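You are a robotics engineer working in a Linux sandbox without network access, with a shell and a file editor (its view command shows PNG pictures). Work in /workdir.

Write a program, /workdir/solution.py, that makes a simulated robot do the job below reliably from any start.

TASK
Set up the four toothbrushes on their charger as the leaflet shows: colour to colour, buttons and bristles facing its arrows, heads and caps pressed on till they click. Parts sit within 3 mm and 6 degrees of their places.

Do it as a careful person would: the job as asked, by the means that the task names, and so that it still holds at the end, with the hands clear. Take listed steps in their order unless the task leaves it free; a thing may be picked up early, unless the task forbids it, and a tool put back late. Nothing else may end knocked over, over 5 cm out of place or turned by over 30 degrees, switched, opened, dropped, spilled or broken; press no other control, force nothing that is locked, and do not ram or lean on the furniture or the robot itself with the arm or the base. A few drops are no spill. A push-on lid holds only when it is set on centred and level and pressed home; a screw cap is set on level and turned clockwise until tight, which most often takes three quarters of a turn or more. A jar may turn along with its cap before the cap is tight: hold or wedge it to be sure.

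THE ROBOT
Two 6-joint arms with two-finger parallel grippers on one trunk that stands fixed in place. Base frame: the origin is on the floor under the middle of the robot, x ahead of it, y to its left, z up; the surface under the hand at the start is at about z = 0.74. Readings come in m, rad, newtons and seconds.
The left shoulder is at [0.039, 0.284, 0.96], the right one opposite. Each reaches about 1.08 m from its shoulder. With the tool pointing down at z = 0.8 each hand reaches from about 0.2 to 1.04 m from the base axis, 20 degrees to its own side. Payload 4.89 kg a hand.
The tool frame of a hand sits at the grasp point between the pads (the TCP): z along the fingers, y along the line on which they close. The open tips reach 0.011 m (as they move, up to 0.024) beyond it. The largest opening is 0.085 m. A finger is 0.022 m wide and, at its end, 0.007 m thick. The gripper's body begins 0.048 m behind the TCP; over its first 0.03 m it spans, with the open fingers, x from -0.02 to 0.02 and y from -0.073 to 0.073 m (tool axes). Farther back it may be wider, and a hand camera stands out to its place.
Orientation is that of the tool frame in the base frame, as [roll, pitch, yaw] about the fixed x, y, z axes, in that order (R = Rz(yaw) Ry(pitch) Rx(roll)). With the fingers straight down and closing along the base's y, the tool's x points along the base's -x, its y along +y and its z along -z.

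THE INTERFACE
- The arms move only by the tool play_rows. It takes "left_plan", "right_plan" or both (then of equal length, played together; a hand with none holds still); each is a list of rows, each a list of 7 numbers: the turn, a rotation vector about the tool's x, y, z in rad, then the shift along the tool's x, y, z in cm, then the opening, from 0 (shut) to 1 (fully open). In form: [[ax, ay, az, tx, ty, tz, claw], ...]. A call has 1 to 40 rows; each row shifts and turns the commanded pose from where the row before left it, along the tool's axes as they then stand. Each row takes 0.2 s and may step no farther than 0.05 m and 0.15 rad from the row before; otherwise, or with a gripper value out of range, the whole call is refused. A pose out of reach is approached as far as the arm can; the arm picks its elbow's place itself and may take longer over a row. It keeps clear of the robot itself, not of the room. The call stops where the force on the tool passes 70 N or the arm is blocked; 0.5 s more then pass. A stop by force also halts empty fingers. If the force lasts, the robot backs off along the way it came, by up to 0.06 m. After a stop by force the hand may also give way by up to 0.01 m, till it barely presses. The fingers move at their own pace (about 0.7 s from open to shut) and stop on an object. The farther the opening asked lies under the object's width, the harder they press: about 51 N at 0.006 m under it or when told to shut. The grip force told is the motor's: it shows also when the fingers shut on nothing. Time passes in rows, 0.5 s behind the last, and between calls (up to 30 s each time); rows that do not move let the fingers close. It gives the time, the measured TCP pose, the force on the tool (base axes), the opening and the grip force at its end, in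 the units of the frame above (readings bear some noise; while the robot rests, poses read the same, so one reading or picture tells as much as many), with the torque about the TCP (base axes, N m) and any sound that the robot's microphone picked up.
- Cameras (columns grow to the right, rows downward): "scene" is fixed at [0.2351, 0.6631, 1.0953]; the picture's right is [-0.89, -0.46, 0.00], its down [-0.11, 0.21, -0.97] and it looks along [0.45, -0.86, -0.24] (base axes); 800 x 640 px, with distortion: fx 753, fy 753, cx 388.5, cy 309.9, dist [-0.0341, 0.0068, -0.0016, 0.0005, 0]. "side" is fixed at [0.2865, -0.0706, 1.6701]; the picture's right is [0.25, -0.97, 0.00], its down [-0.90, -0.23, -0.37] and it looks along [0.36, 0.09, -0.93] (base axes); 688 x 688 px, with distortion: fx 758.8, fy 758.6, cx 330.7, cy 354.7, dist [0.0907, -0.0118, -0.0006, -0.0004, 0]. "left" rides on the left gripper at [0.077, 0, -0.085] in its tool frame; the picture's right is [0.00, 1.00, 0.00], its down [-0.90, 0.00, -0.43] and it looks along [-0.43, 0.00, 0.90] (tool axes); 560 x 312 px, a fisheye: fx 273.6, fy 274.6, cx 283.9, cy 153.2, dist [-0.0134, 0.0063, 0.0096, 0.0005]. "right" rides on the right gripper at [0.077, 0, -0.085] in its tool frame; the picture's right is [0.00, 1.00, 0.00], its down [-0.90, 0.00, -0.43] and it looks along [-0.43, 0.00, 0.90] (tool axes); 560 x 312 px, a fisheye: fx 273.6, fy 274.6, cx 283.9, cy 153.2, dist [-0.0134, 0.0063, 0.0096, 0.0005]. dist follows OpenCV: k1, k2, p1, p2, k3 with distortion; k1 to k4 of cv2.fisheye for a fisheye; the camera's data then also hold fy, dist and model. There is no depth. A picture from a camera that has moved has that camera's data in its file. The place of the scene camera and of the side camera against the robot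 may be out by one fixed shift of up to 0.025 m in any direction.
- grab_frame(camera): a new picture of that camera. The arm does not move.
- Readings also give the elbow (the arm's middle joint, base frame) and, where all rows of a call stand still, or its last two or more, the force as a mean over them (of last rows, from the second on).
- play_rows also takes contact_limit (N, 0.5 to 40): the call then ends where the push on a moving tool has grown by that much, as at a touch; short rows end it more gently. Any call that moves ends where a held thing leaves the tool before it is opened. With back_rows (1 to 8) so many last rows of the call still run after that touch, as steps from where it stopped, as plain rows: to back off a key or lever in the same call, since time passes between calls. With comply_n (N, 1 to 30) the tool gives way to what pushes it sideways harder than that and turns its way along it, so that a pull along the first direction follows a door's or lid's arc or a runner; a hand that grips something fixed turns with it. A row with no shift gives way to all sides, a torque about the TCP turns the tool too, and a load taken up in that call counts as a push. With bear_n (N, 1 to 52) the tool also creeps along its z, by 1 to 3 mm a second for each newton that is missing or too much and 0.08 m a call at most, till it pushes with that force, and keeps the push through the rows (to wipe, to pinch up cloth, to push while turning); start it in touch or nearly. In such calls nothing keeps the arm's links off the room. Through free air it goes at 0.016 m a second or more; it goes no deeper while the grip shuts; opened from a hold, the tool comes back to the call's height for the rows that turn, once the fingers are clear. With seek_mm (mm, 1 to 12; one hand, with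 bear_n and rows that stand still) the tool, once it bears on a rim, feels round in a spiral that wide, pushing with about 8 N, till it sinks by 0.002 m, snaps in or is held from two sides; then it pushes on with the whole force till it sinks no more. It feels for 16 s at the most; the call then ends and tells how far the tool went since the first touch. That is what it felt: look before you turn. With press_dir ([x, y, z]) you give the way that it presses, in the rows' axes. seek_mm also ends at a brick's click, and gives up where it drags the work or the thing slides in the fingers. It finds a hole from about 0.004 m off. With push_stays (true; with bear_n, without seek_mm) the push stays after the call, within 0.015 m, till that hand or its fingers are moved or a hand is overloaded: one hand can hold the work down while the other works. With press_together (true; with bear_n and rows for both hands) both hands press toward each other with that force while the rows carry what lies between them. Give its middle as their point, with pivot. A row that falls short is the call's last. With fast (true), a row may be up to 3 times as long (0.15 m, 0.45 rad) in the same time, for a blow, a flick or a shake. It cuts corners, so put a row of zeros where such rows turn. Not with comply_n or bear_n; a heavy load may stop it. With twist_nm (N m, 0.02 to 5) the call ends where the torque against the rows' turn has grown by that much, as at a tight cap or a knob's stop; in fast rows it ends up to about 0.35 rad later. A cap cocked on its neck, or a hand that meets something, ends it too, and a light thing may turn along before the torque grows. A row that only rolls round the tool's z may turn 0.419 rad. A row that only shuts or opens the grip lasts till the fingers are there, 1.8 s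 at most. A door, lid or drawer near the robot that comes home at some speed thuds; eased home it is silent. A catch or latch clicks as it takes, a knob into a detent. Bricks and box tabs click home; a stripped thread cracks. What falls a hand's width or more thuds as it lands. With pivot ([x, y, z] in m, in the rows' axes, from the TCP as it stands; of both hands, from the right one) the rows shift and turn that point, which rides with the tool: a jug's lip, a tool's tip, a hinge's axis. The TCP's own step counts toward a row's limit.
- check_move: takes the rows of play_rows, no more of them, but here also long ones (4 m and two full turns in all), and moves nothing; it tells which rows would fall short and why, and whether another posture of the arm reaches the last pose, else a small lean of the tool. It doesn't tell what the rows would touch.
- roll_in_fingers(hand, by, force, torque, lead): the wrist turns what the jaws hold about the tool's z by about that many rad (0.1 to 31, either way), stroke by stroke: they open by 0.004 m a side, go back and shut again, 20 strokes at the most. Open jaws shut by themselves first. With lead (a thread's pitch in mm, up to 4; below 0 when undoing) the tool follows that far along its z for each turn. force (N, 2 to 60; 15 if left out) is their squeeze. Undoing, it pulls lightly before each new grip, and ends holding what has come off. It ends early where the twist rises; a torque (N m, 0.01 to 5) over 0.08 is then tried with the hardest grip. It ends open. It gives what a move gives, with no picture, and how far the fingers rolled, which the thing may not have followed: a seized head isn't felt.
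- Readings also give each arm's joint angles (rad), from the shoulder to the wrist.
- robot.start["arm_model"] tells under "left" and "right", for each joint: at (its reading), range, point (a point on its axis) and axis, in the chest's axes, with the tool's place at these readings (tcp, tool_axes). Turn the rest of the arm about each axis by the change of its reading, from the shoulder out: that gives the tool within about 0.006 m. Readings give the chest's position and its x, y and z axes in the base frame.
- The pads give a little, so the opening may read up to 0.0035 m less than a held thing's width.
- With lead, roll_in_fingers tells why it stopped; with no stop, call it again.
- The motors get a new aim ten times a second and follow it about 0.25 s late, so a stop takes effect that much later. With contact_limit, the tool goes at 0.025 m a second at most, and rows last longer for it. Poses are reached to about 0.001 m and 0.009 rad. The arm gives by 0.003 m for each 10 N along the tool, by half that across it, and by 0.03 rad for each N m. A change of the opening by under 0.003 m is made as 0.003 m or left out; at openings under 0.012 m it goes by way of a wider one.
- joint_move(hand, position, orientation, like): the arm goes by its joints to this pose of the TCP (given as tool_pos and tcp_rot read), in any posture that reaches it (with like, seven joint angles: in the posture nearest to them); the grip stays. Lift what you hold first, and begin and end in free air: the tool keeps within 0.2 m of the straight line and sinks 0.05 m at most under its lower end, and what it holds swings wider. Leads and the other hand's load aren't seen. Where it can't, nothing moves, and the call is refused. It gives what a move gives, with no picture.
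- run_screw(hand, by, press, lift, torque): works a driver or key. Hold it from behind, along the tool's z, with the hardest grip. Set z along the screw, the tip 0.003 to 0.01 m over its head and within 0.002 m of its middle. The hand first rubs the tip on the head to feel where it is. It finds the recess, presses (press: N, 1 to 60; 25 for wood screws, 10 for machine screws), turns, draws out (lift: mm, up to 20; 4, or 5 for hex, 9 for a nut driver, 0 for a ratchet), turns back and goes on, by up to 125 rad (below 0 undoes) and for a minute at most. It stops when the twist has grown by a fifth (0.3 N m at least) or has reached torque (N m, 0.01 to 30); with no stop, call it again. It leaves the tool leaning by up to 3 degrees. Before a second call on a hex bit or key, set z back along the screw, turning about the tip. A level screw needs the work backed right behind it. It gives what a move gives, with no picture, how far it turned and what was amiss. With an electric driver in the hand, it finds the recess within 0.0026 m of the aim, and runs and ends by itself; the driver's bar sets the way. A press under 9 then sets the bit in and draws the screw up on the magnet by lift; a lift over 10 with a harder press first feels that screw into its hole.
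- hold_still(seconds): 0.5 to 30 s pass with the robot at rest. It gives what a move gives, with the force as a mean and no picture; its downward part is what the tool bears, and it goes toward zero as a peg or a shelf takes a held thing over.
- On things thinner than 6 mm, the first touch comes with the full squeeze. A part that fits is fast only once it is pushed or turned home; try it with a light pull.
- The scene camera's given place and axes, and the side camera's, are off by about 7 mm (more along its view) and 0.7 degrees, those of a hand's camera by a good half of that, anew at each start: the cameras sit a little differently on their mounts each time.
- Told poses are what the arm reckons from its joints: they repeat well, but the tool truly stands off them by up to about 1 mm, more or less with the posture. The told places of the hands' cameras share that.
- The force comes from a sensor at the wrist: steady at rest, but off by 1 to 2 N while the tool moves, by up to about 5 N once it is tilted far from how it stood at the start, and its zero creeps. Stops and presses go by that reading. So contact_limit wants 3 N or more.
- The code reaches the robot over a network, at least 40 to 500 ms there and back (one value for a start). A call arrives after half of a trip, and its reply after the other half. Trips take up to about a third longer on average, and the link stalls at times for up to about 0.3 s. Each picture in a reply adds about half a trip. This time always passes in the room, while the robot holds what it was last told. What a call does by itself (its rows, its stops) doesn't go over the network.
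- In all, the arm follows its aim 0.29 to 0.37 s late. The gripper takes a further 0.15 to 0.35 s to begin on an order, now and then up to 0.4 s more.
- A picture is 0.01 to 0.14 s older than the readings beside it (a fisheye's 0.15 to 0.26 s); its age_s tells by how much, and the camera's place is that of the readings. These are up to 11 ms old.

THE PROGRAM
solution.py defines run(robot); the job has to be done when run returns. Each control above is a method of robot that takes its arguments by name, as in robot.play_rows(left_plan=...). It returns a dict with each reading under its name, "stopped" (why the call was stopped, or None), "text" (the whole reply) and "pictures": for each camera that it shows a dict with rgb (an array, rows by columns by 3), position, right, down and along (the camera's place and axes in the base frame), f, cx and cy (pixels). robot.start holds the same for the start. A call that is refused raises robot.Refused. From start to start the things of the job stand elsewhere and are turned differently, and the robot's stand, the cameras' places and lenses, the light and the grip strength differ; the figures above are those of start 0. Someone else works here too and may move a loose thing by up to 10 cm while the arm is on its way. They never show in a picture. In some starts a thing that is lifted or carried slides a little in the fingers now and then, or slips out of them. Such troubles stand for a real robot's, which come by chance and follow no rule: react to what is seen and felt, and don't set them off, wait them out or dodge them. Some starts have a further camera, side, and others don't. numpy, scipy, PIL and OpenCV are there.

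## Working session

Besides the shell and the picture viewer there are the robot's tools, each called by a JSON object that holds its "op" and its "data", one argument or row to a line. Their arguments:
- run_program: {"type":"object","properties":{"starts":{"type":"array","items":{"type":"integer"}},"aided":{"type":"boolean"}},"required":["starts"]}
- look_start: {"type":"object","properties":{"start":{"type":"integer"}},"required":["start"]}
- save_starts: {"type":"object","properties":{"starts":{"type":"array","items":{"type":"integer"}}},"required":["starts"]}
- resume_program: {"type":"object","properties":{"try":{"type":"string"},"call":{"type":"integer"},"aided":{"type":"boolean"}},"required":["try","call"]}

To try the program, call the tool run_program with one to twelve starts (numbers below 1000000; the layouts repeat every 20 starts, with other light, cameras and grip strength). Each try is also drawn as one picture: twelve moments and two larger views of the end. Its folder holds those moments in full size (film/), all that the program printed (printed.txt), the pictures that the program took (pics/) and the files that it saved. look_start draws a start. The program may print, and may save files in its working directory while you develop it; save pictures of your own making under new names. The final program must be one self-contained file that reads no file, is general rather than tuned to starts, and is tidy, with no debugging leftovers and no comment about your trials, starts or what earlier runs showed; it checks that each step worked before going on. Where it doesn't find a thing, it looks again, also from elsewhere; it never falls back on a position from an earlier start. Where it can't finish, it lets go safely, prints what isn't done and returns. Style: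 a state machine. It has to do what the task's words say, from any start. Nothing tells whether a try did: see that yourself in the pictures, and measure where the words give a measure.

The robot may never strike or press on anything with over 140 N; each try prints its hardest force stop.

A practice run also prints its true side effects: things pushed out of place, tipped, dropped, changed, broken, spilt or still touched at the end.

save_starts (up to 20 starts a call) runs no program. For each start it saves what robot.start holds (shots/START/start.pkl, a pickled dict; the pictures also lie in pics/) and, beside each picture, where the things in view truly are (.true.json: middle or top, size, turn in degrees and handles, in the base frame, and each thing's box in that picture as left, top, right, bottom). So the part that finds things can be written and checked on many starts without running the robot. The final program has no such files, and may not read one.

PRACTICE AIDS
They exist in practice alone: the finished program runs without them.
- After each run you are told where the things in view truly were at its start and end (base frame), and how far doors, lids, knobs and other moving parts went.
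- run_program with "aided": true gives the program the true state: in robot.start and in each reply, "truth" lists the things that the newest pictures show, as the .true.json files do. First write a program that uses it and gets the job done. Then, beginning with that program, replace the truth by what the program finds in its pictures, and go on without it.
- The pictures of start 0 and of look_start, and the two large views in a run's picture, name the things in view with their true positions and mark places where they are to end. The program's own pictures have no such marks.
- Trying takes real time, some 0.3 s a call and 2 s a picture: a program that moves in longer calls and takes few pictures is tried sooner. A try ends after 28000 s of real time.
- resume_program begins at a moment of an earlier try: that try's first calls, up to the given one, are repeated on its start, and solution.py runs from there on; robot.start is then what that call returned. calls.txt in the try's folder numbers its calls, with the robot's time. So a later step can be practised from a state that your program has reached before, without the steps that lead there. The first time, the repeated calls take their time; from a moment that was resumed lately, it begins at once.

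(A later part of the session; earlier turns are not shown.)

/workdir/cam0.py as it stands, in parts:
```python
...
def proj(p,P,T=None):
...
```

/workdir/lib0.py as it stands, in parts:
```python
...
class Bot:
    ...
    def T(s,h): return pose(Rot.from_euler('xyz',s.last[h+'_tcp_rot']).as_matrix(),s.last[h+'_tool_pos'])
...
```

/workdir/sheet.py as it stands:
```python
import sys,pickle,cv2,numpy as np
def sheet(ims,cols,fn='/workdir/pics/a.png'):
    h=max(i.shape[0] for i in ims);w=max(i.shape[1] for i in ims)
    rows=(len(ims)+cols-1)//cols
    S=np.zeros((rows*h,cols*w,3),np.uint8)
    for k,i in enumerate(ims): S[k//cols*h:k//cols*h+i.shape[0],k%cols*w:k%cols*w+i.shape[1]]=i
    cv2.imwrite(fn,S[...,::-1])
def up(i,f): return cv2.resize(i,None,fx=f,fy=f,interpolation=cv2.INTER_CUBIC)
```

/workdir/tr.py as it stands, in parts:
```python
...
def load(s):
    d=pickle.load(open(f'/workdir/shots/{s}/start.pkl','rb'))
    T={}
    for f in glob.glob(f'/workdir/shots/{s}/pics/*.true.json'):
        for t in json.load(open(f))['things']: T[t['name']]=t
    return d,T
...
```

{"op": "run_program", "data": {
  "starts": [0,1,2,4,6,8,12,13,14,15,16,18],
  "aided": true
}}

```text
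start 0: the program ran to its end; ended at 195 s after 94 calls; force stops 0; side effects: none; picture: runs/006_start0/film.png
truly, at the start (base frame, m): family charger middle [0.533, 0.009, 0.769], turned -39.0 degrees; blue toothbrush handle middle [0.688, 0.165, 0.82], turned -65.0 degrees; orange toothbrush handle middle [0.588, 0.166, 0.82], turned -130.0 degrees; green toothbrush handle middle [0.738, 0.245, 0.82], turned -40.0 degrees; pink toothbrush handle middle [0.638, 0.246, 0.82], turned -105.0 degrees; blue brush head middle [0.684, -0.225, 0.785], turned -120.0 degrees; blue brush cap middle [0.771, -0.209, 0.762], turned 37.0 degrees; orange brush head middle [0.594, -0.314, 0.785], turned -55.0 degrees; orange brush cap middle [0.784, 0.145, 0.762], turned -100.0 degrees; green brush head middle [0.594, -0.224, 0.785], turned -80.0 degrees; green brush cap middle [0.733, -0.152, 0.762], turned 158.0 degrees; pink brush head middle [0.684, -0.315, 0.785], turned -140.0 degrees; pink brush cap middle [0.789, -0.018, 0.762], turned -20.0 degrees; toothbrush board middle [0.686, -0.035, 0.751], turned -90.0 degrees
truly, at the end (base frame, m): family charger middle [0.533, 0.009, 0.769], turned -39.0 degrees; blue toothbrush handle middle [0.688, 0.165, 0.82], turned -65.0 degrees; orange toothbrush handle middle [0.588, 0.166, 0.82], turned -130.0 degrees; green toothbrush handle middle [0.738, 0.245, 0.82], turned -40.0 degrees; pink toothbrush handle middle [0.638, 0.246, 0.82], turned -105.0 degrees; blue brush head middle [0.684, -0.225, 0.785], turned -120.0 degrees; blue brush cap middle [0.771, -0.209, 0.762], turned 37.0 degrees; orange brush head middle [0.594, -0.314, 0.785], turned -55.0 degrees; orange brush cap middle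 [0.784, 0.145, 0.762], turned -100.0 degrees; green brush head middle [0.594, -0.224, 0.785], turned -80.0 degrees; green brush cap middle [0.733, -0.152, 0.762], turned 158.0 degrees; pink brush head middle [0.684, -0.315, 0.785], turned -140.0 degrees; pink brush cap middle [0.763, 0.044, 0.762], turned 153.0 degrees
truly, parts that move: entrance handle turns from 0 (shut) to 35 (open) degrees: -0 at the start, -0 to -0 on the way, -0 at the end
{'name': 'toothbrush leaflet', 'centre': [0.984, -0.017, 0.873], 'size': [0.42, 0.193, 0.265], 'yaw': -91.0, 'tilt': 0, 'foot_top_z': [0.74, 1.005]}
none 180 45
real 162.0727503299713 cpu 1.715234041

start 1: the program ran to its end; ended at 184 s after 94 calls; force stops 0; side effects: none; picture: runs/006_start1/film.png
truly, at the start (base frame, m): family charger middle [0.637, -0.146, 0.769], turned 56.0 degrees; blue toothbrush handle middle [0.737, 0.039, 0.82], turned -66.0 degrees; orange toothbrush handle middle [0.637, 0.041, 0.82], turned -131.0 degrees; green toothbrush handle middle [0.789, 0.118, 0.82], turned -41.0 degrees; pink toothbrush handle middle [0.689, 0.12, 0.82], turned -106.0 degrees; blue brush head middle [0.73, -0.351, 0.785], turned -121.0 degrees; blue brush cap middle [0.827, 0.024, 0.762], turned -46.0 degrees; orange brush head middle [0.638, -0.44, 0.785], turned -56.0 degrees; orange brush cap middle [0.823, -0.183, 0.762], turned 119.0 degrees; green brush head middle [0.64, -0.35, 0.785], turned -81.0 degrees; green brush cap middle [0.795, -0.37, 0.762], turned -33.0 degrees; pink brush head middle [0.728, -0.441, 0.785], turned -141.0 degrees; pink brush cap middle [0.883, -0.332, 0.762], turned -1.0 degrees; toothbrush board middle [0.733, -0.161, 0.751], turned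 -91.0 degrees
truly, at the end (base frame, m): family charger middle [0.637, -0.146, 0.769], turned 56.0 degrees; blue toothbrush handle middle [0.737, 0.039, 0.82], turned -66.0 degrees; orange toothbrush handle middle [0.637, 0.041, 0.82], turned -131.0 degrees; green toothbrush handle middle [0.789, 0.118, 0.82], turned -41.0 degrees; pink toothbrush handle middle [0.689, 0.12, 0.82], turned -106.0 degrees; blue brush head middle [0.73, -0.351, 0.785], turned -121.0 degrees; blue brush cap middle [0.827, 0.024, 0.762], turned -46.0 degrees; orange brush head middle [0.638, -0.44, 0.785], turned -56.0 degrees; orange brush cap middle [0.823, -0.183, 0.762], turned 119.0 degrees; green brush head middle [0.64, -0.35, 0.785], turned -81.0 degrees; green brush cap middle [0.795, -0.37, 0.762], turned -33.0 degrees; pink brush head middle [0.728, -0.441, 0.785], turned -141.0 degrees; pink brush cap middle [0.883, -0.332, 0.762], turned -1.0 degrees
truly, parts that move: entrance handle turns from 0 (shut) to 35 (open) degrees: -0 at the start, -0 to -0 on the way, -0 at the end
{'name': 'toothbrush leaflet', 'centre': [1.031, -0.12, 0.873], 'size': [0.42, 0.193, 0.265], 'yaw': -89.0, 'tilt': 0, 'foot_top_z': [0.74, 1.005]}
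none 180 45
real 152.77318572998047 cpu 1.74652998

start 2: the program ran to its end; ended at 190 s after 96 calls; force stops 0; side effects: none; picture: runs/006_start2/film.png
truly, at the start (base frame, m): family charger middle [0.616, 0.078, 0.768], turned 54.0 degrees; blue toothbrush handle middle [0.786, 0.258, 0.82], turned -66.0 degrees; orange toothbrush handle middle [0.686, 0.26, 0.82], turned -131.0 degrees; green toothbrush handle middle [0.837, 0.338, 0.82], turned -41.0 degrees; pink toothbrush handle middle [0.737, 0.339, 0.82], turned -106.0 degrees; blue brush head middle [0.779, -0.132, 0.785], turned -121.0 degrees; blue brush cap middle [0.89, -0.031, 0.762], turned -173.0 degrees; orange brush head middle [0.687, -0.22, 0.785], turned -56.0 degrees; orange brush cap middle [0.879, 0.267, 0.762], turned -20.0 degrees; green brush head middle [0.689, -0.13, 0.785], turned -81.0 degrees; green brush cap middle [0.812, 0.028, 0.762], turned 22.0 degrees; pink brush head middle [0.777, -0.222, 0.785], turned -141.0 degrees; pink brush cap middle [0.803, -0.056, 0.762], turned 150.0 degrees
truly, at the end (base frame, m): family charger middle [0.616, 0.078, 0.768], turned 54.0 degrees; blue toothbrush handle middle [0.786, 0.258, 0.82], turned -66.0 degrees; orange toothbrush handle middle [0.686, 0.26, 0.82], turned -131.0 degrees; green toothbrush handle middle [0.837, 0.338, 0.82], turned -41.0 degrees; pink toothbrush handle middle [0.737, 0.339, 0.82], turned -106.0 degrees; blue brush head middle [0.779, -0.132, 0.785], turned -121.0 degrees; blue brush cap middle [0.89, -0.031, 0.762], turned -173.0 degrees; orange brush head middle [0.687, -0.22, 0.785], turned -56.0 degrees; orange brush cap middle [0.879, 0.267, 0.762], turned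 -20.0 degrees; green brush head middle [0.689, -0.13, 0.785], turned -81.0 degrees; green brush cap middle [0.812, 0.028, 0.762], turned 22.0 degrees; pink brush head middle [0.777, -0.222, 0.785], turned -141.0 degrees; pink brush cap middle [0.803, -0.056, 0.762], turned 150.0 degrees
truly, parts that move: entrance handle turns from 0 (shut) to 35 (open) degrees: -0 at the start, -0 to -0 on the way, -0 at the end
{'name': 'toothbrush leaflet', 'centre': [1.069, 0.128, 0.873], 'size': [0.42, 0.193, 0.265], 'yaw': -92.0, 'tilt': 0, 'foot_top_z': [0.74, 1.005]}
real 157.00479793548584 cpu 1.696613238

start 4: the program ran to its end; ended at 184 s after 96 calls; force stops 0; side effects: none; picture: runs/006_start4/film.png
truly, at the start (base frame, m): family charger middle [0.557, -0.077, 0.769], turned 116.0 degrees; blue toothbrush handle middle [0.689, 0.079, 0.82], turned -70.0 degrees; orange toothbrush handle middle [0.589, 0.087, 0.82], turned -135.0 degrees; green toothbrush handle middle [0.745, 0.154, 0.82], turned -45.0 degrees; pink toothbrush handle middle [0.645, 0.162, 0.82], turned -110.0 degrees; blue brush head middle [0.657, -0.31, 0.785], turned -125.0 degrees; blue brush cap middle [0.784, -0.001, 0.762], turned -76.0 degrees; orange brush head middle [0.56, -0.393, 0.785], turned -60.0 degrees; orange brush cap middle [0.733, -0.277, 0.762], turned 14.0 degrees; green brush head middle [0.568, -0.303, 0.785], turned -85.0 degrees; green brush cap middle [0.873, -0.254, 0.752], turned -178.0 degrees; pink brush head middle [0.65, -0.4, 0.785], turned -145.0 degrees; pink brush cap middle [0.824, -0.127, 0.762], turned -169.0 degrees; toothbrush board middle [0.673, -0.121, 0.751], turned -95.0 degrees
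truly, at the end (base frame, m): family charger middle [0.557, -0.077, 0.769], turned 116.0 degrees; blue toothbrush handle middle [0.689, 0.079, 0.82], turned -70.0 degrees; orange toothbrush handle middle [0.589, 0.087, 0.82], turned -135.0 degrees; green toothbrush handle middle [0.745, 0.154, 0.82], turned -45.0 degrees; pink toothbrush handle middle [0.645, 0.162, 0.82], turned -110.0 degrees; blue brush head middle [0.657, -0.31, 0.785], turned -125.0 degrees; blue brush cap middle [0.784, -0.001, 0.762], turned -76.0 degrees; orange brush head middle [0.56, -0.393, 0.785], turned -60.0 degrees; orange brush cap middle [0.733, -0.277, 0.762], turned 14.0 degrees; green brush head middle [0.568, -0.303, 0.785], turned -85.0 degrees; green brush cap middle [0.873, -0.254, 0.752], turned -178.0 degrees; pink brush head middle [0.65, -0.4, 0.785], turned -145.0 degrees; pink brush cap middle [0.824, -0.127, 0.762], turned -169.0 degrees
truly, parts that move: entrance handle turns from 0 (shut) to 35 (open) degrees: -0 at the start, -0 to -0 on the way, -0 at the end
{'name': 'toothbrush leaflet', 'centre': [0.976, -0.043, 0.873], 'size': [0.42, 0.193, 0.265], 'yaw': -89.0, 'tilt': 0, 'foot_top_z': [0.74, 1.005]}
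real 153.980806350708 cpu 1.859121538

start 6: the program ran to its end; ended at 218 s after 96 calls; force stops 0; side effects: none; picture: runs/006_start6/film.png
truly, at the start (base frame, m): family charger middle [0.478, 0.033, 0.769], turned 136.0 degrees; blue toothbrush handle middle [0.64, 0.25, 0.82], turned -65.0 degrees; orange toothbrush handle middle [0.54, 0.25, 0.82], turned -130.0 degrees; green toothbrush handle middle [0.69, 0.33, 0.82], turned -40.0 degrees; pink toothbrush handle middle [0.59, 0.33, 0.82], turned -105.0 degrees; blue brush head middle [0.64, -0.14, 0.785], turned -120.0 degrees; blue brush cap middle [0.723, -0.079, 0.762], turned -46.0 degrees; orange brush head middle [0.55, -0.23, 0.785], turned -55.0 degrees; orange brush cap middle [0.649, -0.068, 0.762], turned -76.0 degrees; green brush head middle [0.55, -0.14, 0.785], turned -80.0 degrees; green brush cap middle [0.82, -0.025, 0.752], turned -4.0 degrees; pink brush head middle [0.64, -0.23, 0.785], turned -140.0 degrees; pink brush cap middle [0.782, 0.212, 0.762], turned 0.0 degrees; toothbrush board middle [0.64, 0.05, 0.751], turned -90.0 degrees; toothbrush leaflet middle [0.927, 0.014, 0.873], turned -90.0 degrees; entrance handle middle [0.987, 0.595, 1.06], turned to -0.0 degrees (shut 0.0, open 35.0)
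truly, at the end (base frame, m): family charger middle [0.478, 0.033, 0.769], turned 136.0 degrees; blue toothbrush handle middle [0.64, 0.25, 0.82], turned -65.0 degrees; orange toothbrush handle middle [0.54, 0.25, 0.82], turned -130.0 degrees; green toothbrush handle middle [0.69, 0.33, 0.82], turned -40.0 degrees; pink toothbrush handle middle [0.59, 0.33, 0.82], turned -105.0 degrees; blue brush head middle [0.64, -0.14, 0.785], turned -120.0 degrees; blue brush cap middle [0.723, -0.079, 0.762], turned -46.0 degrees; orange brush head middle [0.55, -0.23, 0.785], turned -55.0 degrees; orange brush cap middle [0.649, -0.068, 0.762], turned -76.0 degrees; green brush head middle [0.55, -0.14, 0.785], turned -80.0 degrees; green brush cap middle [0.82, -0.025, 0.752], turned -4.0 degrees; pink brush head middle [0.64, -0.23, 0.785], turned -140.0 degrees; pink brush cap middle [0.782, 0.212, 0.762], turned 0.0 degrees
truly, parts that move: entrance handle turns from 0 (shut) to 35 (open) degrees: -0 at the start, -0 to -0 on the way, -0 at the end
{'name': 'toothbrush leaflet', 'centre': [0.927, 0.014, 0.873], 'size': [0.42, 0.193, 0.265], 'yaw': -90.0, 'tilt': 0, 'foot_top_z': [0.74, 1.005]}
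real 170.40001559257507 cpu 1.698151373

start 8: the program ran to its end; ended at 183 s after 96 calls; force stops 0; side effects: none; picture: runs/006_start8/film.png
truly, at the start (base frame, m): family charger middle [0.505, 0.027, 0.768], turned 20.0 degrees; blue toothbrush handle middle [0.683, 0.152, 0.82], turned -66.0 degrees; orange toothbrush handle middle [0.583, 0.153, 0.82], turned -131.0 degrees; green toothbrush handle middle [0.735, 0.231, 0.82], turned -41.0 degrees; pink toothbrush handle middle [0.635, 0.233, 0.82], turned -106.0 degrees; blue brush head middle [0.676, -0.238, 0.785], turned -121.0 degrees; blue brush cap middle [0.793, -0.076, 0.762], turned -89.0 degrees; orange brush head middle [0.585, -0.327, 0.785], turned -56.0 degrees; orange brush cap middle [0.709, -0.084, 0.762], turned -171.0 degrees; green brush head middle [0.586, -0.237, 0.785], turned -81.0 degrees; green brush cap middle [0.78, 0.071, 0.762], turned -53.0 degrees; pink brush head middle [0.675, -0.328, 0.785], turned -141.0 degrees; pink brush cap middle [0.746, -0.155, 0.762], turned 11.0 degrees; toothbrush board middle [0.68, -0.048, 0.751], turned -91.0 degrees; toothbrush leaflet middle [0.977, 0.002, 0.873], turned -87.0 degrees
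truly, at the end (base frame, m): family charger middle [0.505, 0.027, 0.768], turned 20.0 degrees; blue toothbrush handle middle [0.683, 0.152, 0.82], turned -66.0 degrees; orange toothbrush handle middle [0.583, 0.153, 0.82], turned -131.0 degrees; green toothbrush handle middle [0.735, 0.231, 0.82], turned -41.0 degrees; pink toothbrush handle middle [0.635, 0.233, 0.82], turned -106.0 degrees; blue brush head middle [0.676, -0.238, 0.785], turned -121.0 degrees; blue brush cap middle [0.793, -0.076, 0.762], turned -89.0 degrees; orange brush head middle [0.585, -0.327, 0.785], turned -56.0 degrees; orange brush cap middle [0.709, -0.084, 0.762], turned -171.0 degrees; green brush head middle [0.586, -0.237, 0.785], turned -81.0 degrees; green brush cap middle [0.78, 0.071, 0.762], turned -53.0 degrees; pink brush head middle [0.675, -0.328, 0.785], turned -141.0 degrees; pink brush cap middle [0.746, -0.155, 0.762], turned 11.0 degrees
truly, parts that move: entrance handle turns from 0 (shut) to 35 (open) degrees: -0 at the start, -0 to -0 on the way, -0 at the end
{'name': 'toothbrush leaflet', 'centre': [0.977, 0.002, 0.873], 'size': [0.42, 0.193, 0.265], 'yaw': -87.0, 'tilt': 0, 'foot_top_z': [0.74, 1.005]}
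real 158.81273078918457 cpu 1.691050657

start 12: the program ran to its end; ended at 192 s after 94 calls; force stops 0; side effects: none; picture: runs/006_start12/film.png
truly, at the start (base frame, m): family charger middle [0.622, -0.169, 0.769], turned -170.0 degrees; blue toothbrush handle middle [0.74, 0.1, 0.82], turned -65.0 degrees; orange toothbrush handle middle [0.64, 0.1, 0.82], turned -130.0 degrees; green toothbrush handle middle [0.79, 0.18, 0.82], turned -40.0 degrees; pink toothbrush handle middle [0.69, 0.18, 0.82], turned -105.0 degrees; blue brush head middle [0.74, -0.29, 0.785], turned -120.0 degrees; blue brush cap middle [0.746, -0.028, 0.762], turned 6.0 degrees; orange brush head middle [0.65, -0.38, 0.785], turned -55.0 degrees; orange brush cap middle [0.885, -0.095, 0.762], turned -72.0 degrees; green brush head middle [0.65, -0.29, 0.785], turned -80.0 degrees; green brush cap middle [0.82, 0.059, 0.762], turned 30.0 degrees; pink brush head middle [0.74, -0.38, 0.785], turned -140.0 degrees; pink brush cap middle [0.807, 0.119, 0.762], turned -167.0 degrees; toothbrush board middle [0.74, -0.1, 0.751], turned -90.0 degrees
truly, at the end (base frame, m): family charger middle [0.622, -0.169, 0.769], turned -170.0 degrees; blue toothbrush handle middle [0.74, 0.1, 0.82], turned -65.0 degrees; orange toothbrush handle middle [0.64, 0.1, 0.82], turned -130.0 degrees; green toothbrush handle middle [0.79, 0.18, 0.82], turned -40.0 degrees; pink toothbrush handle middle [0.69, 0.18, 0.82], turned -105.0 degrees; blue brush head middle [0.74, -0.29, 0.785], turned -120.0 degrees; blue brush cap middle [0.746, -0.028, 0.762], turned 6.0 degrees; orange brush head middle [0.65, -0.38, 0.785], turned -55.0 degrees; orange brush cap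 middle [0.885, -0.095, 0.762], turned -72.0 degrees; green brush head middle [0.65, -0.29, 0.785], turned -80.0 degrees; green brush cap middle [0.82, 0.059, 0.762], turned 30.0 degrees; pink brush head middle [0.74, -0.38, 0.785], turned -140.0 degrees; pink brush cap middle [0.807, 0.119, 0.762], turned -167.0 degrees
truly, parts that move: entrance handle turns from 0 (shut) to 35 (open) degrees: -0 at the start, -0 to -0 on the way, -0 at the end
{'name': 'toothbrush leaflet', 'centre': [1.031, -0.099, 0.873], 'size': [0.42, 0.193, 0.265], 'yaw': -89.0, 'tilt': 0, 'foot_top_z': [0.74, 1.005]}
none 180 45
real 155.35294246673584 cpu 1.728105845

start 13: the program ran to its end; ended at 205 s after 96 calls; force stops 0; side effects: none; picture: runs/006_start13/film.png
truly, at the start (base frame, m): family charger middle [0.593, -0.015, 0.766], turned -71.0 degrees; blue toothbrush handle middle [0.79, 0.2, 0.82], turned -65.0 degrees; orange toothbrush handle middle [0.69, 0.2, 0.82], turned -130.0 degrees; green toothbrush handle middle [0.84, 0.28, 0.82], turned -40.0 degrees; pink toothbrush handle middle [0.74, 0.28, 0.82], turned -105.0 degrees; blue brush head middle [0.79, -0.19, 0.785], turned -120.0 degrees; blue brush cap middle [0.841, -0.227, 0.762], turned 75.0 degrees; orange brush head middle [0.7, -0.28, 0.785], turned -55.0 degrees; orange brush cap middle [0.931, -0.15, 0.762], turned 88.0 degrees; green brush head middle [0.7, -0.19, 0.785], turned -80.0 degrees; green brush cap middle [0.898, 0.2, 0.762], turned 161.0 degrees; pink brush head middle [0.79, -0.28, 0.785], turned -140.0 degrees; pink brush cap middle [0.926, 0.078, 0.762], turned 30.0 degrees; toothbrush board middle [0.79, 0.0, 0.751], turned -90.0 degrees
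truly, at the end (base frame, m): family charger middle [0.593, -0.015, 0.766], turned -71.0 degrees; blue toothbrush handle middle [0.79, 0.2, 0.82], turned -65.0 degrees; orange toothbrush handle middle [0.69, 0.2, 0.82], turned -130.0 degrees; green toothbrush handle middle [0.84, 0.28, 0.82], turned -40.0 degrees; pink toothbrush handle middle [0.74, 0.28, 0.82], turned -105.0 degrees; blue brush head middle [0.79, -0.19, 0.785], turned -120.0 degrees; blue brush cap middle [0.841, -0.227, 0.762], turned 75.0 degrees; orange brush head middle [0.7, -0.28, 0.785], turned -55.0 degrees; orange brush cap middle [0.931, -0.15, 0.762], turned 88.0 degrees; green brush head middle [0.7, -0.19, 0.785], turned -80.0 degrees; green brush cap middle [0.898, 0.2, 0.762], turned 161.0 degrees; pink brush head middle [0.79, -0.28, 0.785], turned -140.0 degrees; pink brush cap middle [0.926, 0.078, 0.762], turned 30.0 degrees
{'name': 'toothbrush leaflet', 'centre': [1.066, 0.025, 0.873], 'size': [0.42, 0.193, 0.265], 'yaw': -92.0, 'tilt': 0, 'foot_top_z': [0.74, 1.005]}
real 164.96415495872498 cpu 1.772167316

start 14: the program ran to its end; ended at 210 s after 96 calls; force stops 0; side effects: none; picture: runs/006_start14/film.png
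truly, at the start (base frame, m): family charger middle [0.495, 0.05, 0.769], turned 129.0 degrees; blue toothbrush handle middle [0.641, 0.221, 0.82], turned -67.0 degrees; orange toothbrush handle middle [0.541, 0.225, 0.82], turned -132.0 degrees; green toothbrush handle middle [0.694, 0.299, 0.82], turned -42.0 degrees; pink toothbrush handle middle [0.594, 0.303, 0.82], turned -107.0 degrees; blue brush head middle [0.626, -0.169, 0.785], turned -122.0 degrees; blue brush cap middle [0.731, -0.13, 0.762], turned 123.0 degrees; orange brush head middle [0.533, -0.255, 0.785], turned -57.0 degrees; orange brush cap middle [0.67, -0.127, 0.762], turned 176.0 degrees; green brush head middle [0.536, -0.165, 0.785], turned -82.0 degrees; green brush cap middle [0.726, 0.011, 0.762], turned -132.0 degrees; pink brush head middle [0.623, -0.259, 0.785], turned -142.0 degrees; pink brush cap middle [0.814, 0.005, 0.752], turned 6.0 degrees; toothbrush board middle [0.633, 0.021, 0.751], turned -92.0 degrees; entrance handle middle [0.987, 0.495, 1.06], turned to -0.0 degrees (shut 0.0, open 35.0)
truly, at the end (base frame, m): family charger middle [0.495, 0.05, 0.769], turned 129.0 degrees; blue toothbrush handle middle [0.641, 0.221, 0.82], turned -67.0 degrees; orange toothbrush handle middle [0.541, 0.225, 0.82], turned -132.0 degrees; green toothbrush handle middle [0.694, 0.299, 0.82], turned -42.0 degrees; pink toothbrush handle middle [0.594, 0.303, 0.82], turned -107.0 degrees; blue brush head middle [0.626, -0.169, 0.785], turned -122.0 degrees; blue brush cap middle [0.731, -0.13, 0.762], turned 123.0 degrees; orange brush head middle [0.533, -0.255, 0.785], turned -57.0 degrees; orange brush cap middle [0.67, -0.127, 0.762], turned 176.0 degrees; green brush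 head middle [0.536, -0.165, 0.785], turned -82.0 degrees; green brush cap middle [0.726, 0.011, 0.762], turned -132.0 degrees; pink brush head middle [0.623, -0.259, 0.785], turned -142.0 degrees; pink brush cap middle [0.814, 0.005, 0.752], turned 6.0 degrees
truly, parts that move: entrance handle turns from 0 (shut) to 35 (open) degrees: -0 at the start, -0 to -0 on the way, -0 at the end
{'name': 'toothbrush leaflet', 'centre': [0.93, -0.151, 0.873], 'size': [0.42, 0.193, 0.265], 'yaw': -87.0, 'tilt': 0, 'foot_top_z': [0.74, 1.005]}
real 168.80612707138062 cpu 1.685389886

start 15: the program ran to its end; ended at 226 s after 96 calls; force stops 0; side effects: none; picture: runs/006_start15/film.png
truly, at the start (base frame, m): family charger middle [0.556, -0.008, 0.769], turned -34.0 degrees; blue toothbrush handle middle [0.689, 0.162, 0.82], turned -70.0 degrees; orange toothbrush handle middle [0.589, 0.17, 0.82], turned -135.0 degrees; green toothbrush handle middle [0.745, 0.238, 0.82], turned -45.0 degrees; pink toothbrush handle middle [0.645, 0.246, 0.82], turned -110.0 degrees; blue brush head middle [0.657, -0.227, 0.785], turned -125.0 degrees; blue brush cap middle [0.719, -0.029, 0.762], turned 68.0 degrees; orange brush head middle [0.56, -0.309, 0.785], turned -60.0 degrees; orange brush cap middle [0.704, -0.236, 0.762], turned 123.0 degrees; green brush head middle [0.568, -0.219, 0.785], turned -85.0 degrees; green brush cap middle [0.833, 0.169, 0.762], turned -45.0 degrees; pink brush head middle [0.65, -0.316, 0.785], turned -145.0 degrees; pink brush cap middle [0.859, 0.046, 0.756], turned -26.0 degrees; toothbrush board middle [0.673, -0.037, 0.751], turned -95.0 degrees; toothbrush leaflet middle [0.969, -0.08, 0.873], turned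 -91.0 degrees
truly, at the end (base frame, m): family charger middle [0.556, -0.008, 0.769], turned -34.0 degrees; blue toothbrush handle middle [0.689, 0.162, 0.82], turned -70.0 degrees; orange toothbrush handle middle [0.589, 0.17, 0.82], turned -135.0 degrees; green toothbrush handle middle [0.745, 0.238, 0.82], turned -45.0 degrees; pink toothbrush handle middle [0.645, 0.246, 0.82], turned -110.0 degrees; blue brush head middle [0.657, -0.227, 0.785], turned -125.0 degrees; blue brush cap middle [0.719, -0.029, 0.762], turned 68.0 degrees; orange brush head middle [0.56, -0.309, 0.785], turned -60.0 degrees; orange brush cap middle [0.704, -0.236, 0.762], turned 123.0 degrees; green brush head middle [0.568, -0.219, 0.785], turned -85.0 degrees; green brush cap middle [0.833, 0.169, 0.762], turned -45.0 degrees; pink brush head middle [0.65, -0.316, 0.785], turned -145.0 degrees; pink brush cap middle [0.859, 0.046, 0.756], turned -26.0 degrees
truly, parts that move: entrance handle turns from 0 (shut) to 35 (open) degrees: -0 at the start, -0 to -0 on the way, -0 at the end
{'name': 'toothbrush leaflet', 'centre': [0.969, -0.08, 0.873], 'size': [0.42, 0.193, 0.265], 'yaw': -91.0, 'tilt': 0, 'foot_top_z': [0.74, 1.005]}
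real 180.88189911842346 cpu 1.708803813

start 16: the program ran to its end; ended at 189 s after 96 calls; force stops 0; side effects: none; picture: runs/006_start16/film.png
truly, at the start (base frame, m): family charger middle [0.644, -0.03, 0.769], turned -156.0 degrees; blue toothbrush handle middle [0.788, 0.115, 0.82], turned -70.0 degrees; orange toothbrush handle middle [0.689, 0.124, 0.82], turned -135.0 degrees; green toothbrush handle middle [0.845, 0.191, 0.82], turned -45.0 degrees; pink toothbrush handle middle [0.745, 0.2, 0.82], turned -110.0 degrees; blue brush head middle [0.755, -0.273, 0.785], turned -125.0 degrees; blue brush cap middle [0.916, -0.105, 0.762], turned -91.0 degrees; orange brush head middle [0.657, -0.355, 0.785], turned -60.0 degrees; orange brush cap middle [0.842, 0.104, 0.762], turned 165.0 degrees; green brush head middle [0.665, -0.265, 0.785], turned -85.0 degrees; green brush cap middle [0.971, -0.057, 0.752], turned -180.0 degrees; pink brush head middle [0.747, -0.363, 0.785], turned -145.0 degrees; pink brush cap middle [0.795, -0.117, 0.762], turned -71.0 degrees; toothbrush board middle [0.771, -0.084, 0.751], turned -95.0 degrees
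truly, at the end (base frame, m): family charger middle [0.644, -0.03, 0.769], turned -156.0 degrees; blue toothbrush handle middle [0.788, 0.115, 0.82], turned -70.0 degrees; orange toothbrush handle middle [0.689, 0.124, 0.82], turned -135.0 degrees; green toothbrush handle middle [0.845, 0.191, 0.82], turned -45.0 degrees; pink toothbrush handle middle [0.745, 0.2, 0.82], turned -110.0 degrees; blue brush head middle [0.755, -0.273, 0.785], turned -125.0 degrees; blue brush cap middle [0.916, -0.105, 0.762], turned -91.0 degrees; orange brush head middle [0.657, -0.355, 0.785], turned -60.0 degrees; orange brush cap middle [0.842, 0.104, 0.762], turned 165.0 degrees; green brush head middle [0.665, -0.265, 0.785], turned -85.0 degrees; green brush cap middle [0.971, -0.057, 0.752], turned -180.0 degrees; pink brush head middle [0.747, -0.363, 0.785], turned -145.0 degrees; pink brush cap middle [0.795, -0.117, 0.762], turned -71.0 degrees
{'name': 'toothbrush leaflet', 'centre': [1.078, -0.066, 0.873], 'size': [0.42, 0.193, 0.265], 'yaw': -90.0, 'tilt': 0, 'foot_top_z': [0.74, 1.005]}
real 158.81655764579773 cpu 1.71142129

start 18: the program ran to its end; ended at 232 s after 96 calls; force stops 0; side effects: none; picture: runs/006_start18/film.png
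truly, at the start (base frame, m): family charger middle [0.529, -0.027, 0.769], turned 157.0 degrees; blue toothbrush handle middle [0.685, 0.167, 0.82], turned -65.0 degrees; orange toothbrush handle middle [0.585, 0.167, 0.82], turned -130.0 degrees; green toothbrush handle middle [0.734, 0.248, 0.82], turned -40.0 degrees; pink toothbrush handle middle [0.634, 0.247, 0.82], turned -105.0 degrees; blue brush head middle [0.686, -0.223, 0.785], turned -120.0 degrees; blue brush cap middle [0.805, -0.08, 0.762], turned 135.0 degrees; orange brush head middle [0.596, -0.313, 0.785], turned -55.0 degrees; orange brush cap middle [0.731, -0.071, 0.762], turned -161.0 degrees; green brush head middle [0.596, -0.223, 0.785], turned -80.0 degrees; green brush cap middle [0.793, -0.158, 0.762], turned 71.0 degrees; pink brush head middle [0.686, -0.313, 0.785], turned -140.0 degrees; pink brush cap middle [0.748, 0.155, 0.762], turned 137.0 degrees; toothbrush board middle [0.685, -0.033, 0.751], turned -90.0 degrees
truly, at the end (base frame, m): family charger middle [0.529, -0.027, 0.769], turned 157.0 degrees; blue toothbrush handle middle [0.685, 0.167, 0.82], turned -65.0 degrees; orange toothbrush handle middle [0.585, 0.167, 0.82], turned -130.0 degrees; green toothbrush handle middle [0.734, 0.248, 0.82], turned -40.0 degrees; pink toothbrush handle middle [0.634, 0.247, 0.82], turned -105.0 degrees; blue brush head middle [0.686, -0.223, 0.785], turned -120.0 degrees; blue brush cap middle [0.805, -0.08, 0.762], turned 135.0 degrees; orange brush head middle [0.596, -0.313, 0.785], turned -55.0 degrees; orange brush cap middle [0.731, -0.071, 0.762], turned -161.0 degrees; green brush head middle [0.596, -0.223, 0.785], turned -80.0 degrees; green brush cap middle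 [0.799, -0.216, 0.762], turned -9.0 degrees; pink brush head middle [0.686, -0.313, 0.785], turned -140.0 degrees; pink brush cap middle [0.748, 0.155, 0.762], turned 137.0 degrees
truly, parts that move: entrance handle turns from 0 (shut) to 35 (open) degrees: -0 at the start, -0 to -0 on the way, -0 at the end
{'name': 'toothbrush leaflet', 'centre': [0.975, 0.12, 0.873], 'size': [0.42, 0.193, 0.265], 'yaw': -87.0, 'tilt': 0, 'foot_top_z': [0.74, 1.005]}
real 184.12408804893494 cpu 1.8716486
```

```bash
cd /workdir; cat > st1.py <<'E'
from cam0 import *
import glob
S=[0,1,2,4,6,8,12,13,14,15,16,18]
ims=[]
def nm(t): return t.replace(' handle',' toothbrush handle').replace(' head',' brush head').replace(' cap',' brush cap')
for s in S:
    L=pickle.load(open(f'runs/006_start{s}/log.pkl','rb'));row=[]
    for l in L:
        if ' ' in l['tag']:
            u,v=proj(l['pic'],l['truth'][nm(l['tag'])]['centre']).astype(int)
            row.append((l['tag'].split()[::-1],cv2.getRectSubPix(l['pic']['rgb'],(110,130),(float(u),float(v)))))
    row=[r[1] for r in sorted(row,key=lambda r:r[0])]
    ims+=row[:8]+row[8:12:2]+row[16:]
sheet(ims,18)
E
python3 st1.py
```

```text
(no output)
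```

View /workdir/pics/a.png

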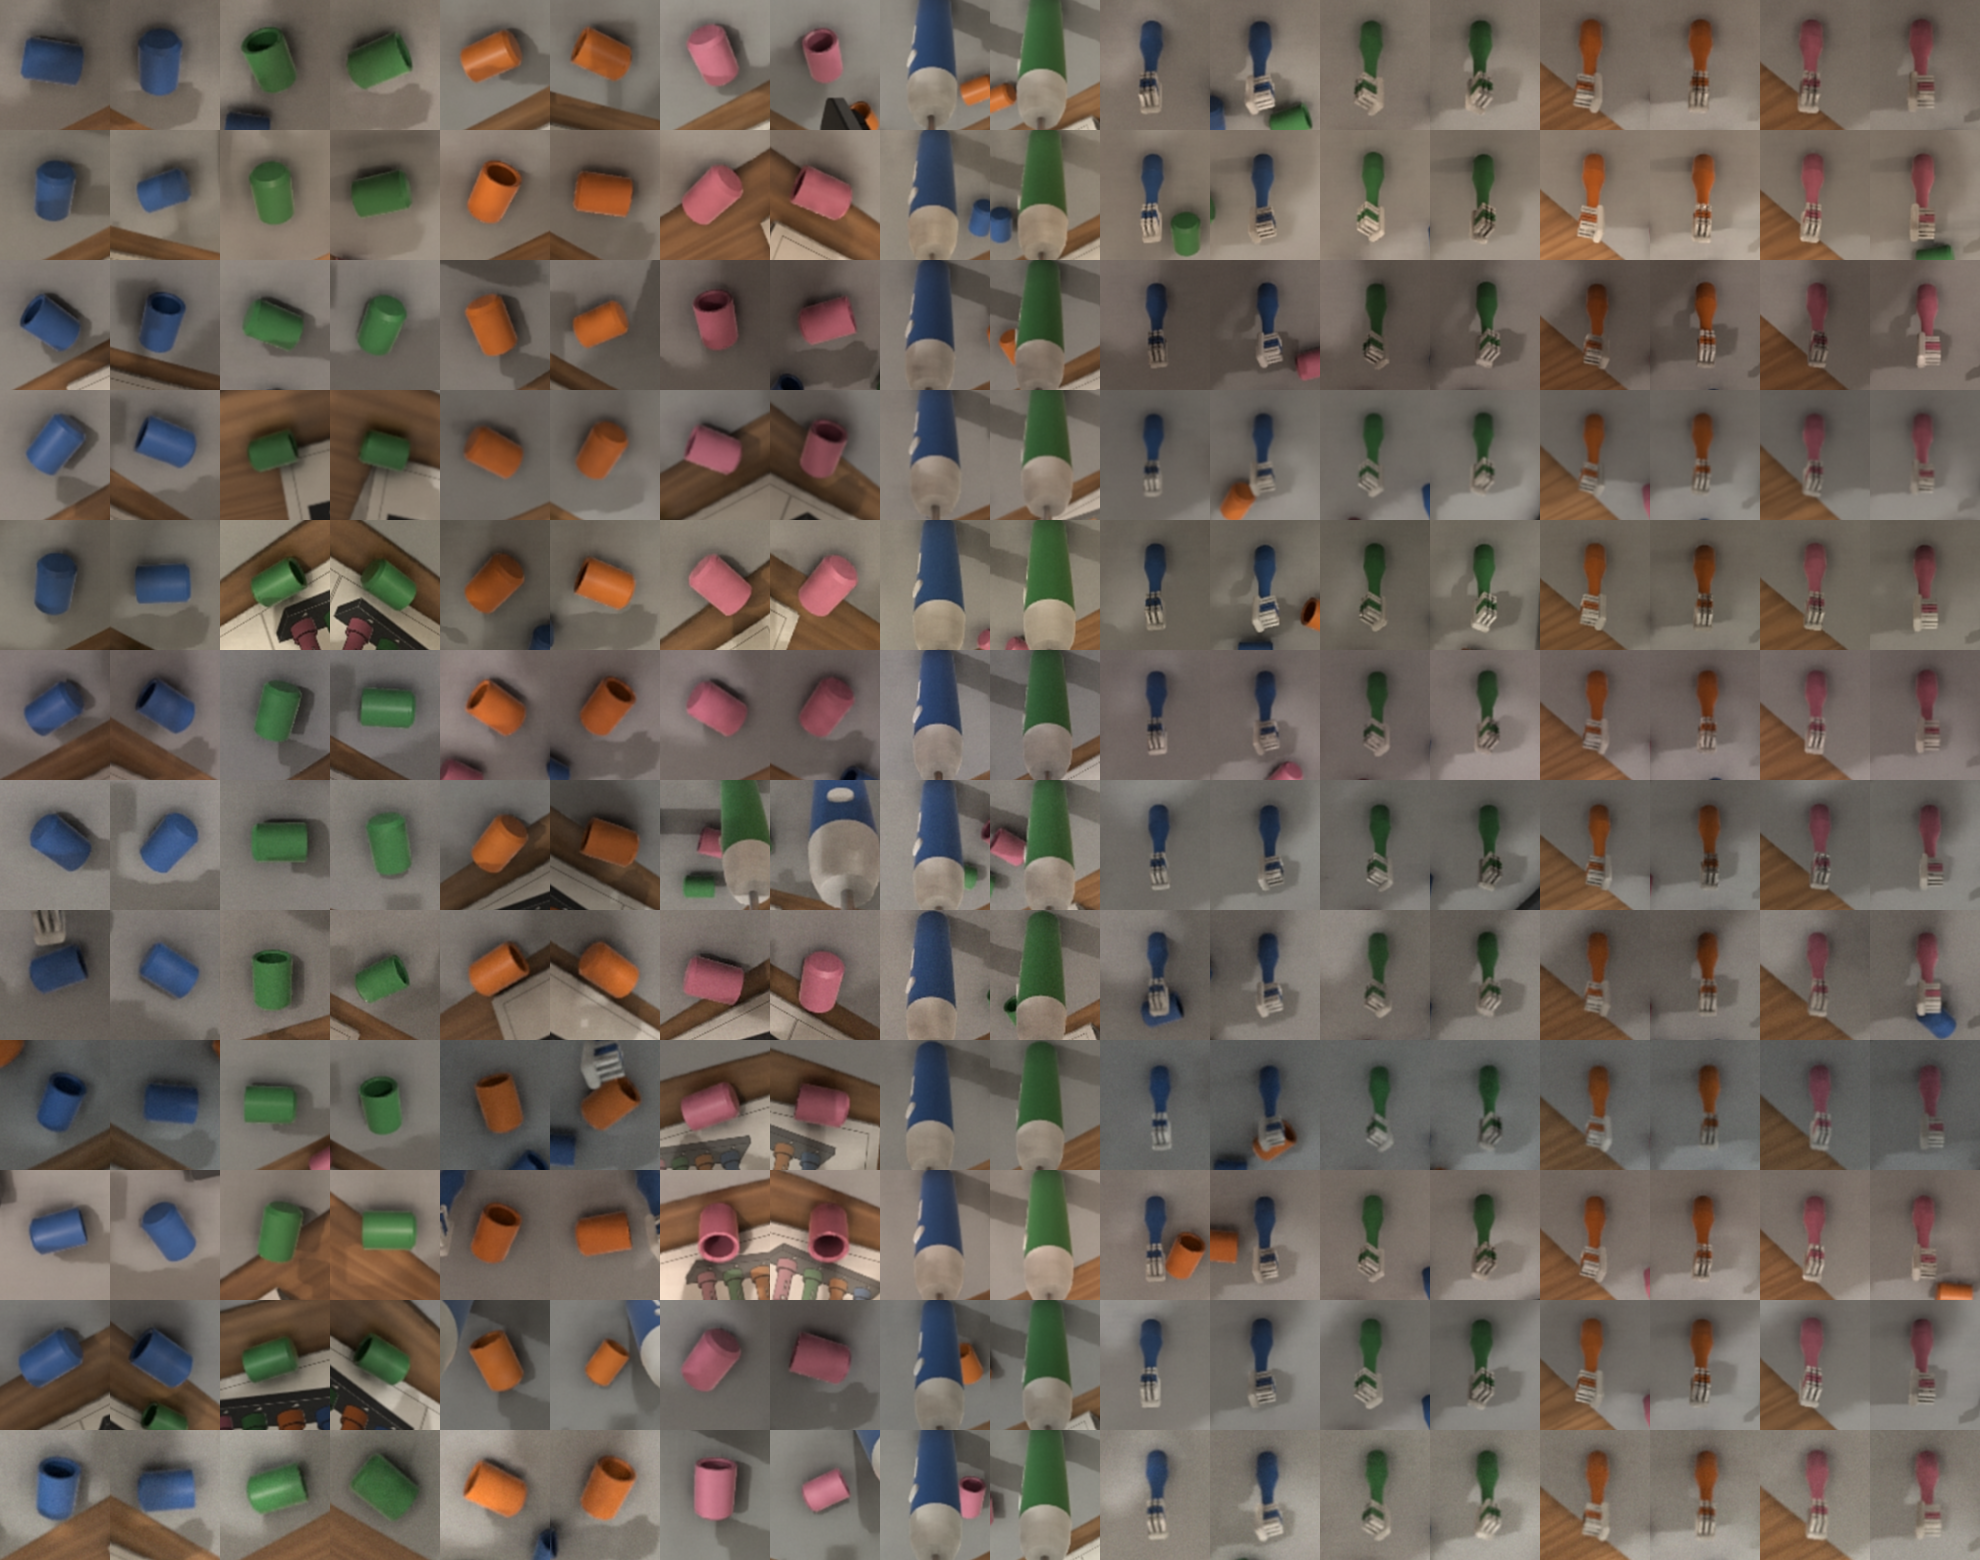

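```bash
cd /workdir; cat > st2.py <<'E'
from cam0 import *
import collections
S=[0,1,2,4,6,8,12,13,14,15,16,18]
def nm(t): return t.replace(' handle',' toothbrush handle').replace(' head',' brush head').replace(' cap',' brush cap')
A=collections.defaultdict(list)
def hs(px):
    h=cv2.cvtColor(np.float32(px).reshape(1,-1,3),cv2.COLOR_RGB2HSV)[0];return h
for s in S:
    L=pickle.load(open(f'runs/006_start{s}/log.pkl','rb'))
    for arm in('left','right'):
        px=np.vstack([cv2.blur(l['pic']['rgb'],(3,3))[:190:3,60:500:3].reshape(-1,3) for l in L if l['arm']==arm and l['tag']=='survey']).astype(float)
        h=hs(px);g=px[(h[:,1]<0.3)&(h[:,2]>70)&(h[:,2]<240)];wb=np.median(g/g.mean(1)[:,None],0)
        h=hs(px/wb);wood=h[(h[:,0]>10)&(h[:,0]<45)&(h[:,1]>0.25)]
        o=[]
        for l in L:
            if l['arm']==arm and ' ' in l['tag']:
                c=np.array(l['truth'][nm(l['tag'])]['centre'])-[0,0,0.02*('cap' not in l['tag'])]
                u,v=proj(l['pic'],c);p=cv2.getRectSubPix(cv2.GaussianBlur(l['pic']['rgb'],(0,0),0.7),(25,25),(float(u),float(v)))
                h=hs(p/wb);m=cv2.erode(np.uint8(h[:,1]>0.25).reshape(25,25),np.ones((5,5),np.uint8)).ravel()>0
                A[l['tag'].split()[0]].append(h[m])
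                if 'orange' in l['tag']: o.append(h[m])
        o=np.vstack(o)
        print(s,arm[0],wb.round(2),'wood h',np.percentile(wood[:,0],[2,98]).round(),'s',np.percentile(wood[:,1],[5,50,95]).round(2),'orange h',np.percentile(o[:,0],[2,98]).round(),'s',np.percentile(o[:,1],[1,10,50]).round(2))
for k,v in A.items(): print(k,np.percentile(np.vstack(v),[1,10,50,90,99],axis=0).T.round(2).tolist())
E
python3 st2.py
```

```text
0 l [1.05 1.01 0.94] wood h [26. 30.] s [0.38 0.46 0.5 ] orange h [21. 25.] s [0.46 0.63 0.72]
0 r [1.09 1.   0.91] wood h [25. 30.] s [0.39 0.47 0.51] orange h [22. 25.] s [0.56 0.7  0.77]
1 l [1.09 1.01 0.9 ] wood h [26. 31.] s [0.4  0.46 0.5 ] orange h [21. 25.] s [0.66 0.71 0.75]
1 r [1.1 1.  0.9] wood h [25. 30.] s [0.42 0.47 0.51] orange h [21. 26.] s [0.47 0.69 0.73]
2 l [1.07 1.   0.93] wood h [24. 30.] s [0.4  0.47 0.51] orange h [21. 25.] s [0.57 0.69 0.74]
2 r [1.1  0.99 0.91] wood h [25. 30.] s [0.4  0.49 0.53] orange h [21. 25.] s [0.4  0.66 0.78]
4 l [1.09 1.   0.91] wood h [26. 30.] s [0.37 0.45 0.49] orange h [22. 25.] s [0.68 0.73 0.76]
4 r [1.05 1.   0.95] wood h [25. 30.] s [0.4  0.47 0.5 ] orange h [21. 24.] s [0.48 0.68 0.72]
6 l [1.08 1.02 0.9 ] wood h [24. 30.] s [0.37 0.47 0.51] orange h [22. 25.] s [0.66 0.7  0.76]
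6 r [1.07 1.01 0.91] wood h [25. 30.] s [0.38 0.47 0.52] orange h [21. 25.] s [0.48 0.64 0.74]
8 l [1.05 0.99 0.96] wood h [25. 30.] s [0.39 0.46 0.5 ] orange h [21. 25.] s [0.68 0.72 0.76]
8 r [1.07 0.98 0.95] wood h [25. 29.] s [0.39 0.47 0.51] orange h [21. 25.] s [0.43 0.69 0.72]
12 l [1.07 1.   0.93] wood h [25. 31.] s [0.37 0.44 0.48] orange h [21. 25.] s [0.62 0.68 0.73]
12 r [1.04 1.01 0.95] wood h [24. 30.] s [0.4  0.47 0.51] orange h [21. 25.] s [0.53 0.69 0.73]
13 l [1.08 1.   0.92] wood h [24. 31.] s [0.39 0.46 0.5 ] orange h [20. 25.] s [0.62 0.69 0.75]
13 r [1.07 1.   0.93] wood h [24. 30.] s [0.39 0.46 0.5 ] orange h [21. 25.] s [0.45 0.61 0.72]
14 l [1.06 1.01 0.94] wood h [24. 29.] s [0.37 0.47 0.51] orange h [19. 25.] s [0.56 0.68 0.74]
14 r [1.   1.01 0.99] wood h [24. 29.] s [0.39 0.47 0.51] orange h [21. 25.] s [0.53 0.69 0.73]
15 l [1.09 0.99 0.92] wood h [25. 31.] s [0.38 0.47 0.5 ] orange h [22. 25.] s [0.64 0.69 0.74]
15 r [1.07 0.99 0.93] wood h [24. 30.] s [0.4  0.48 0.52] orange h [21. 24.] s [0.47 0.69 0.74]
16 l [1.08 1.01 0.91] wood h [24. 31.] s [0.34 0.41 0.44] orange h [23. 26.] s [0.6  0.67 0.71]
16 r [1.04 1.   0.95] wood h [24. 29.] s [0.39 0.46 0.5 ] orange h [21. 25.] s [0.56 0.67 0.75]
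18 l [1.03 1.01 0.95] wood h [26. 31.] s [0.38 0.47 0.5 ] orange h [21. 26.] s [0.67 0.72 0.76]
18 r [1.05 1.01 0.94] wood h [25. 31.] s [0.38 0.47 0.51] orange h [21. 25.] s [0.42 0.67 0.71]
blue [[215.86, 216.96, 218.18, 219.3, 220.38], [0.44, 0.52, 0.58, 0.61, 0.65], [56.02, 70.75, 101.38, 137.77, 165.32]]
orange [[20.47, 22.23, 23.71, 24.93, 25.64], [0.5, 0.68, 0.73, 0.78, 0.8], [72.64, 93.54, 136.86, 172.11, 208.64]]
green [[112.29, 120.76, 126.62, 130.81, 136.88], [0.31, 0.39, 0.43, 0.46, 0.48], [47.61, 61.0, 88.77, 116.54, 144.06]]
pink [[333.6, 340.54, 344.28, 347.46, 349.88], [0.34, 0.39, 0.41, 0.44, 0.52], [61.63, 95.05, 133.74, 174.29, 196.49]]
```

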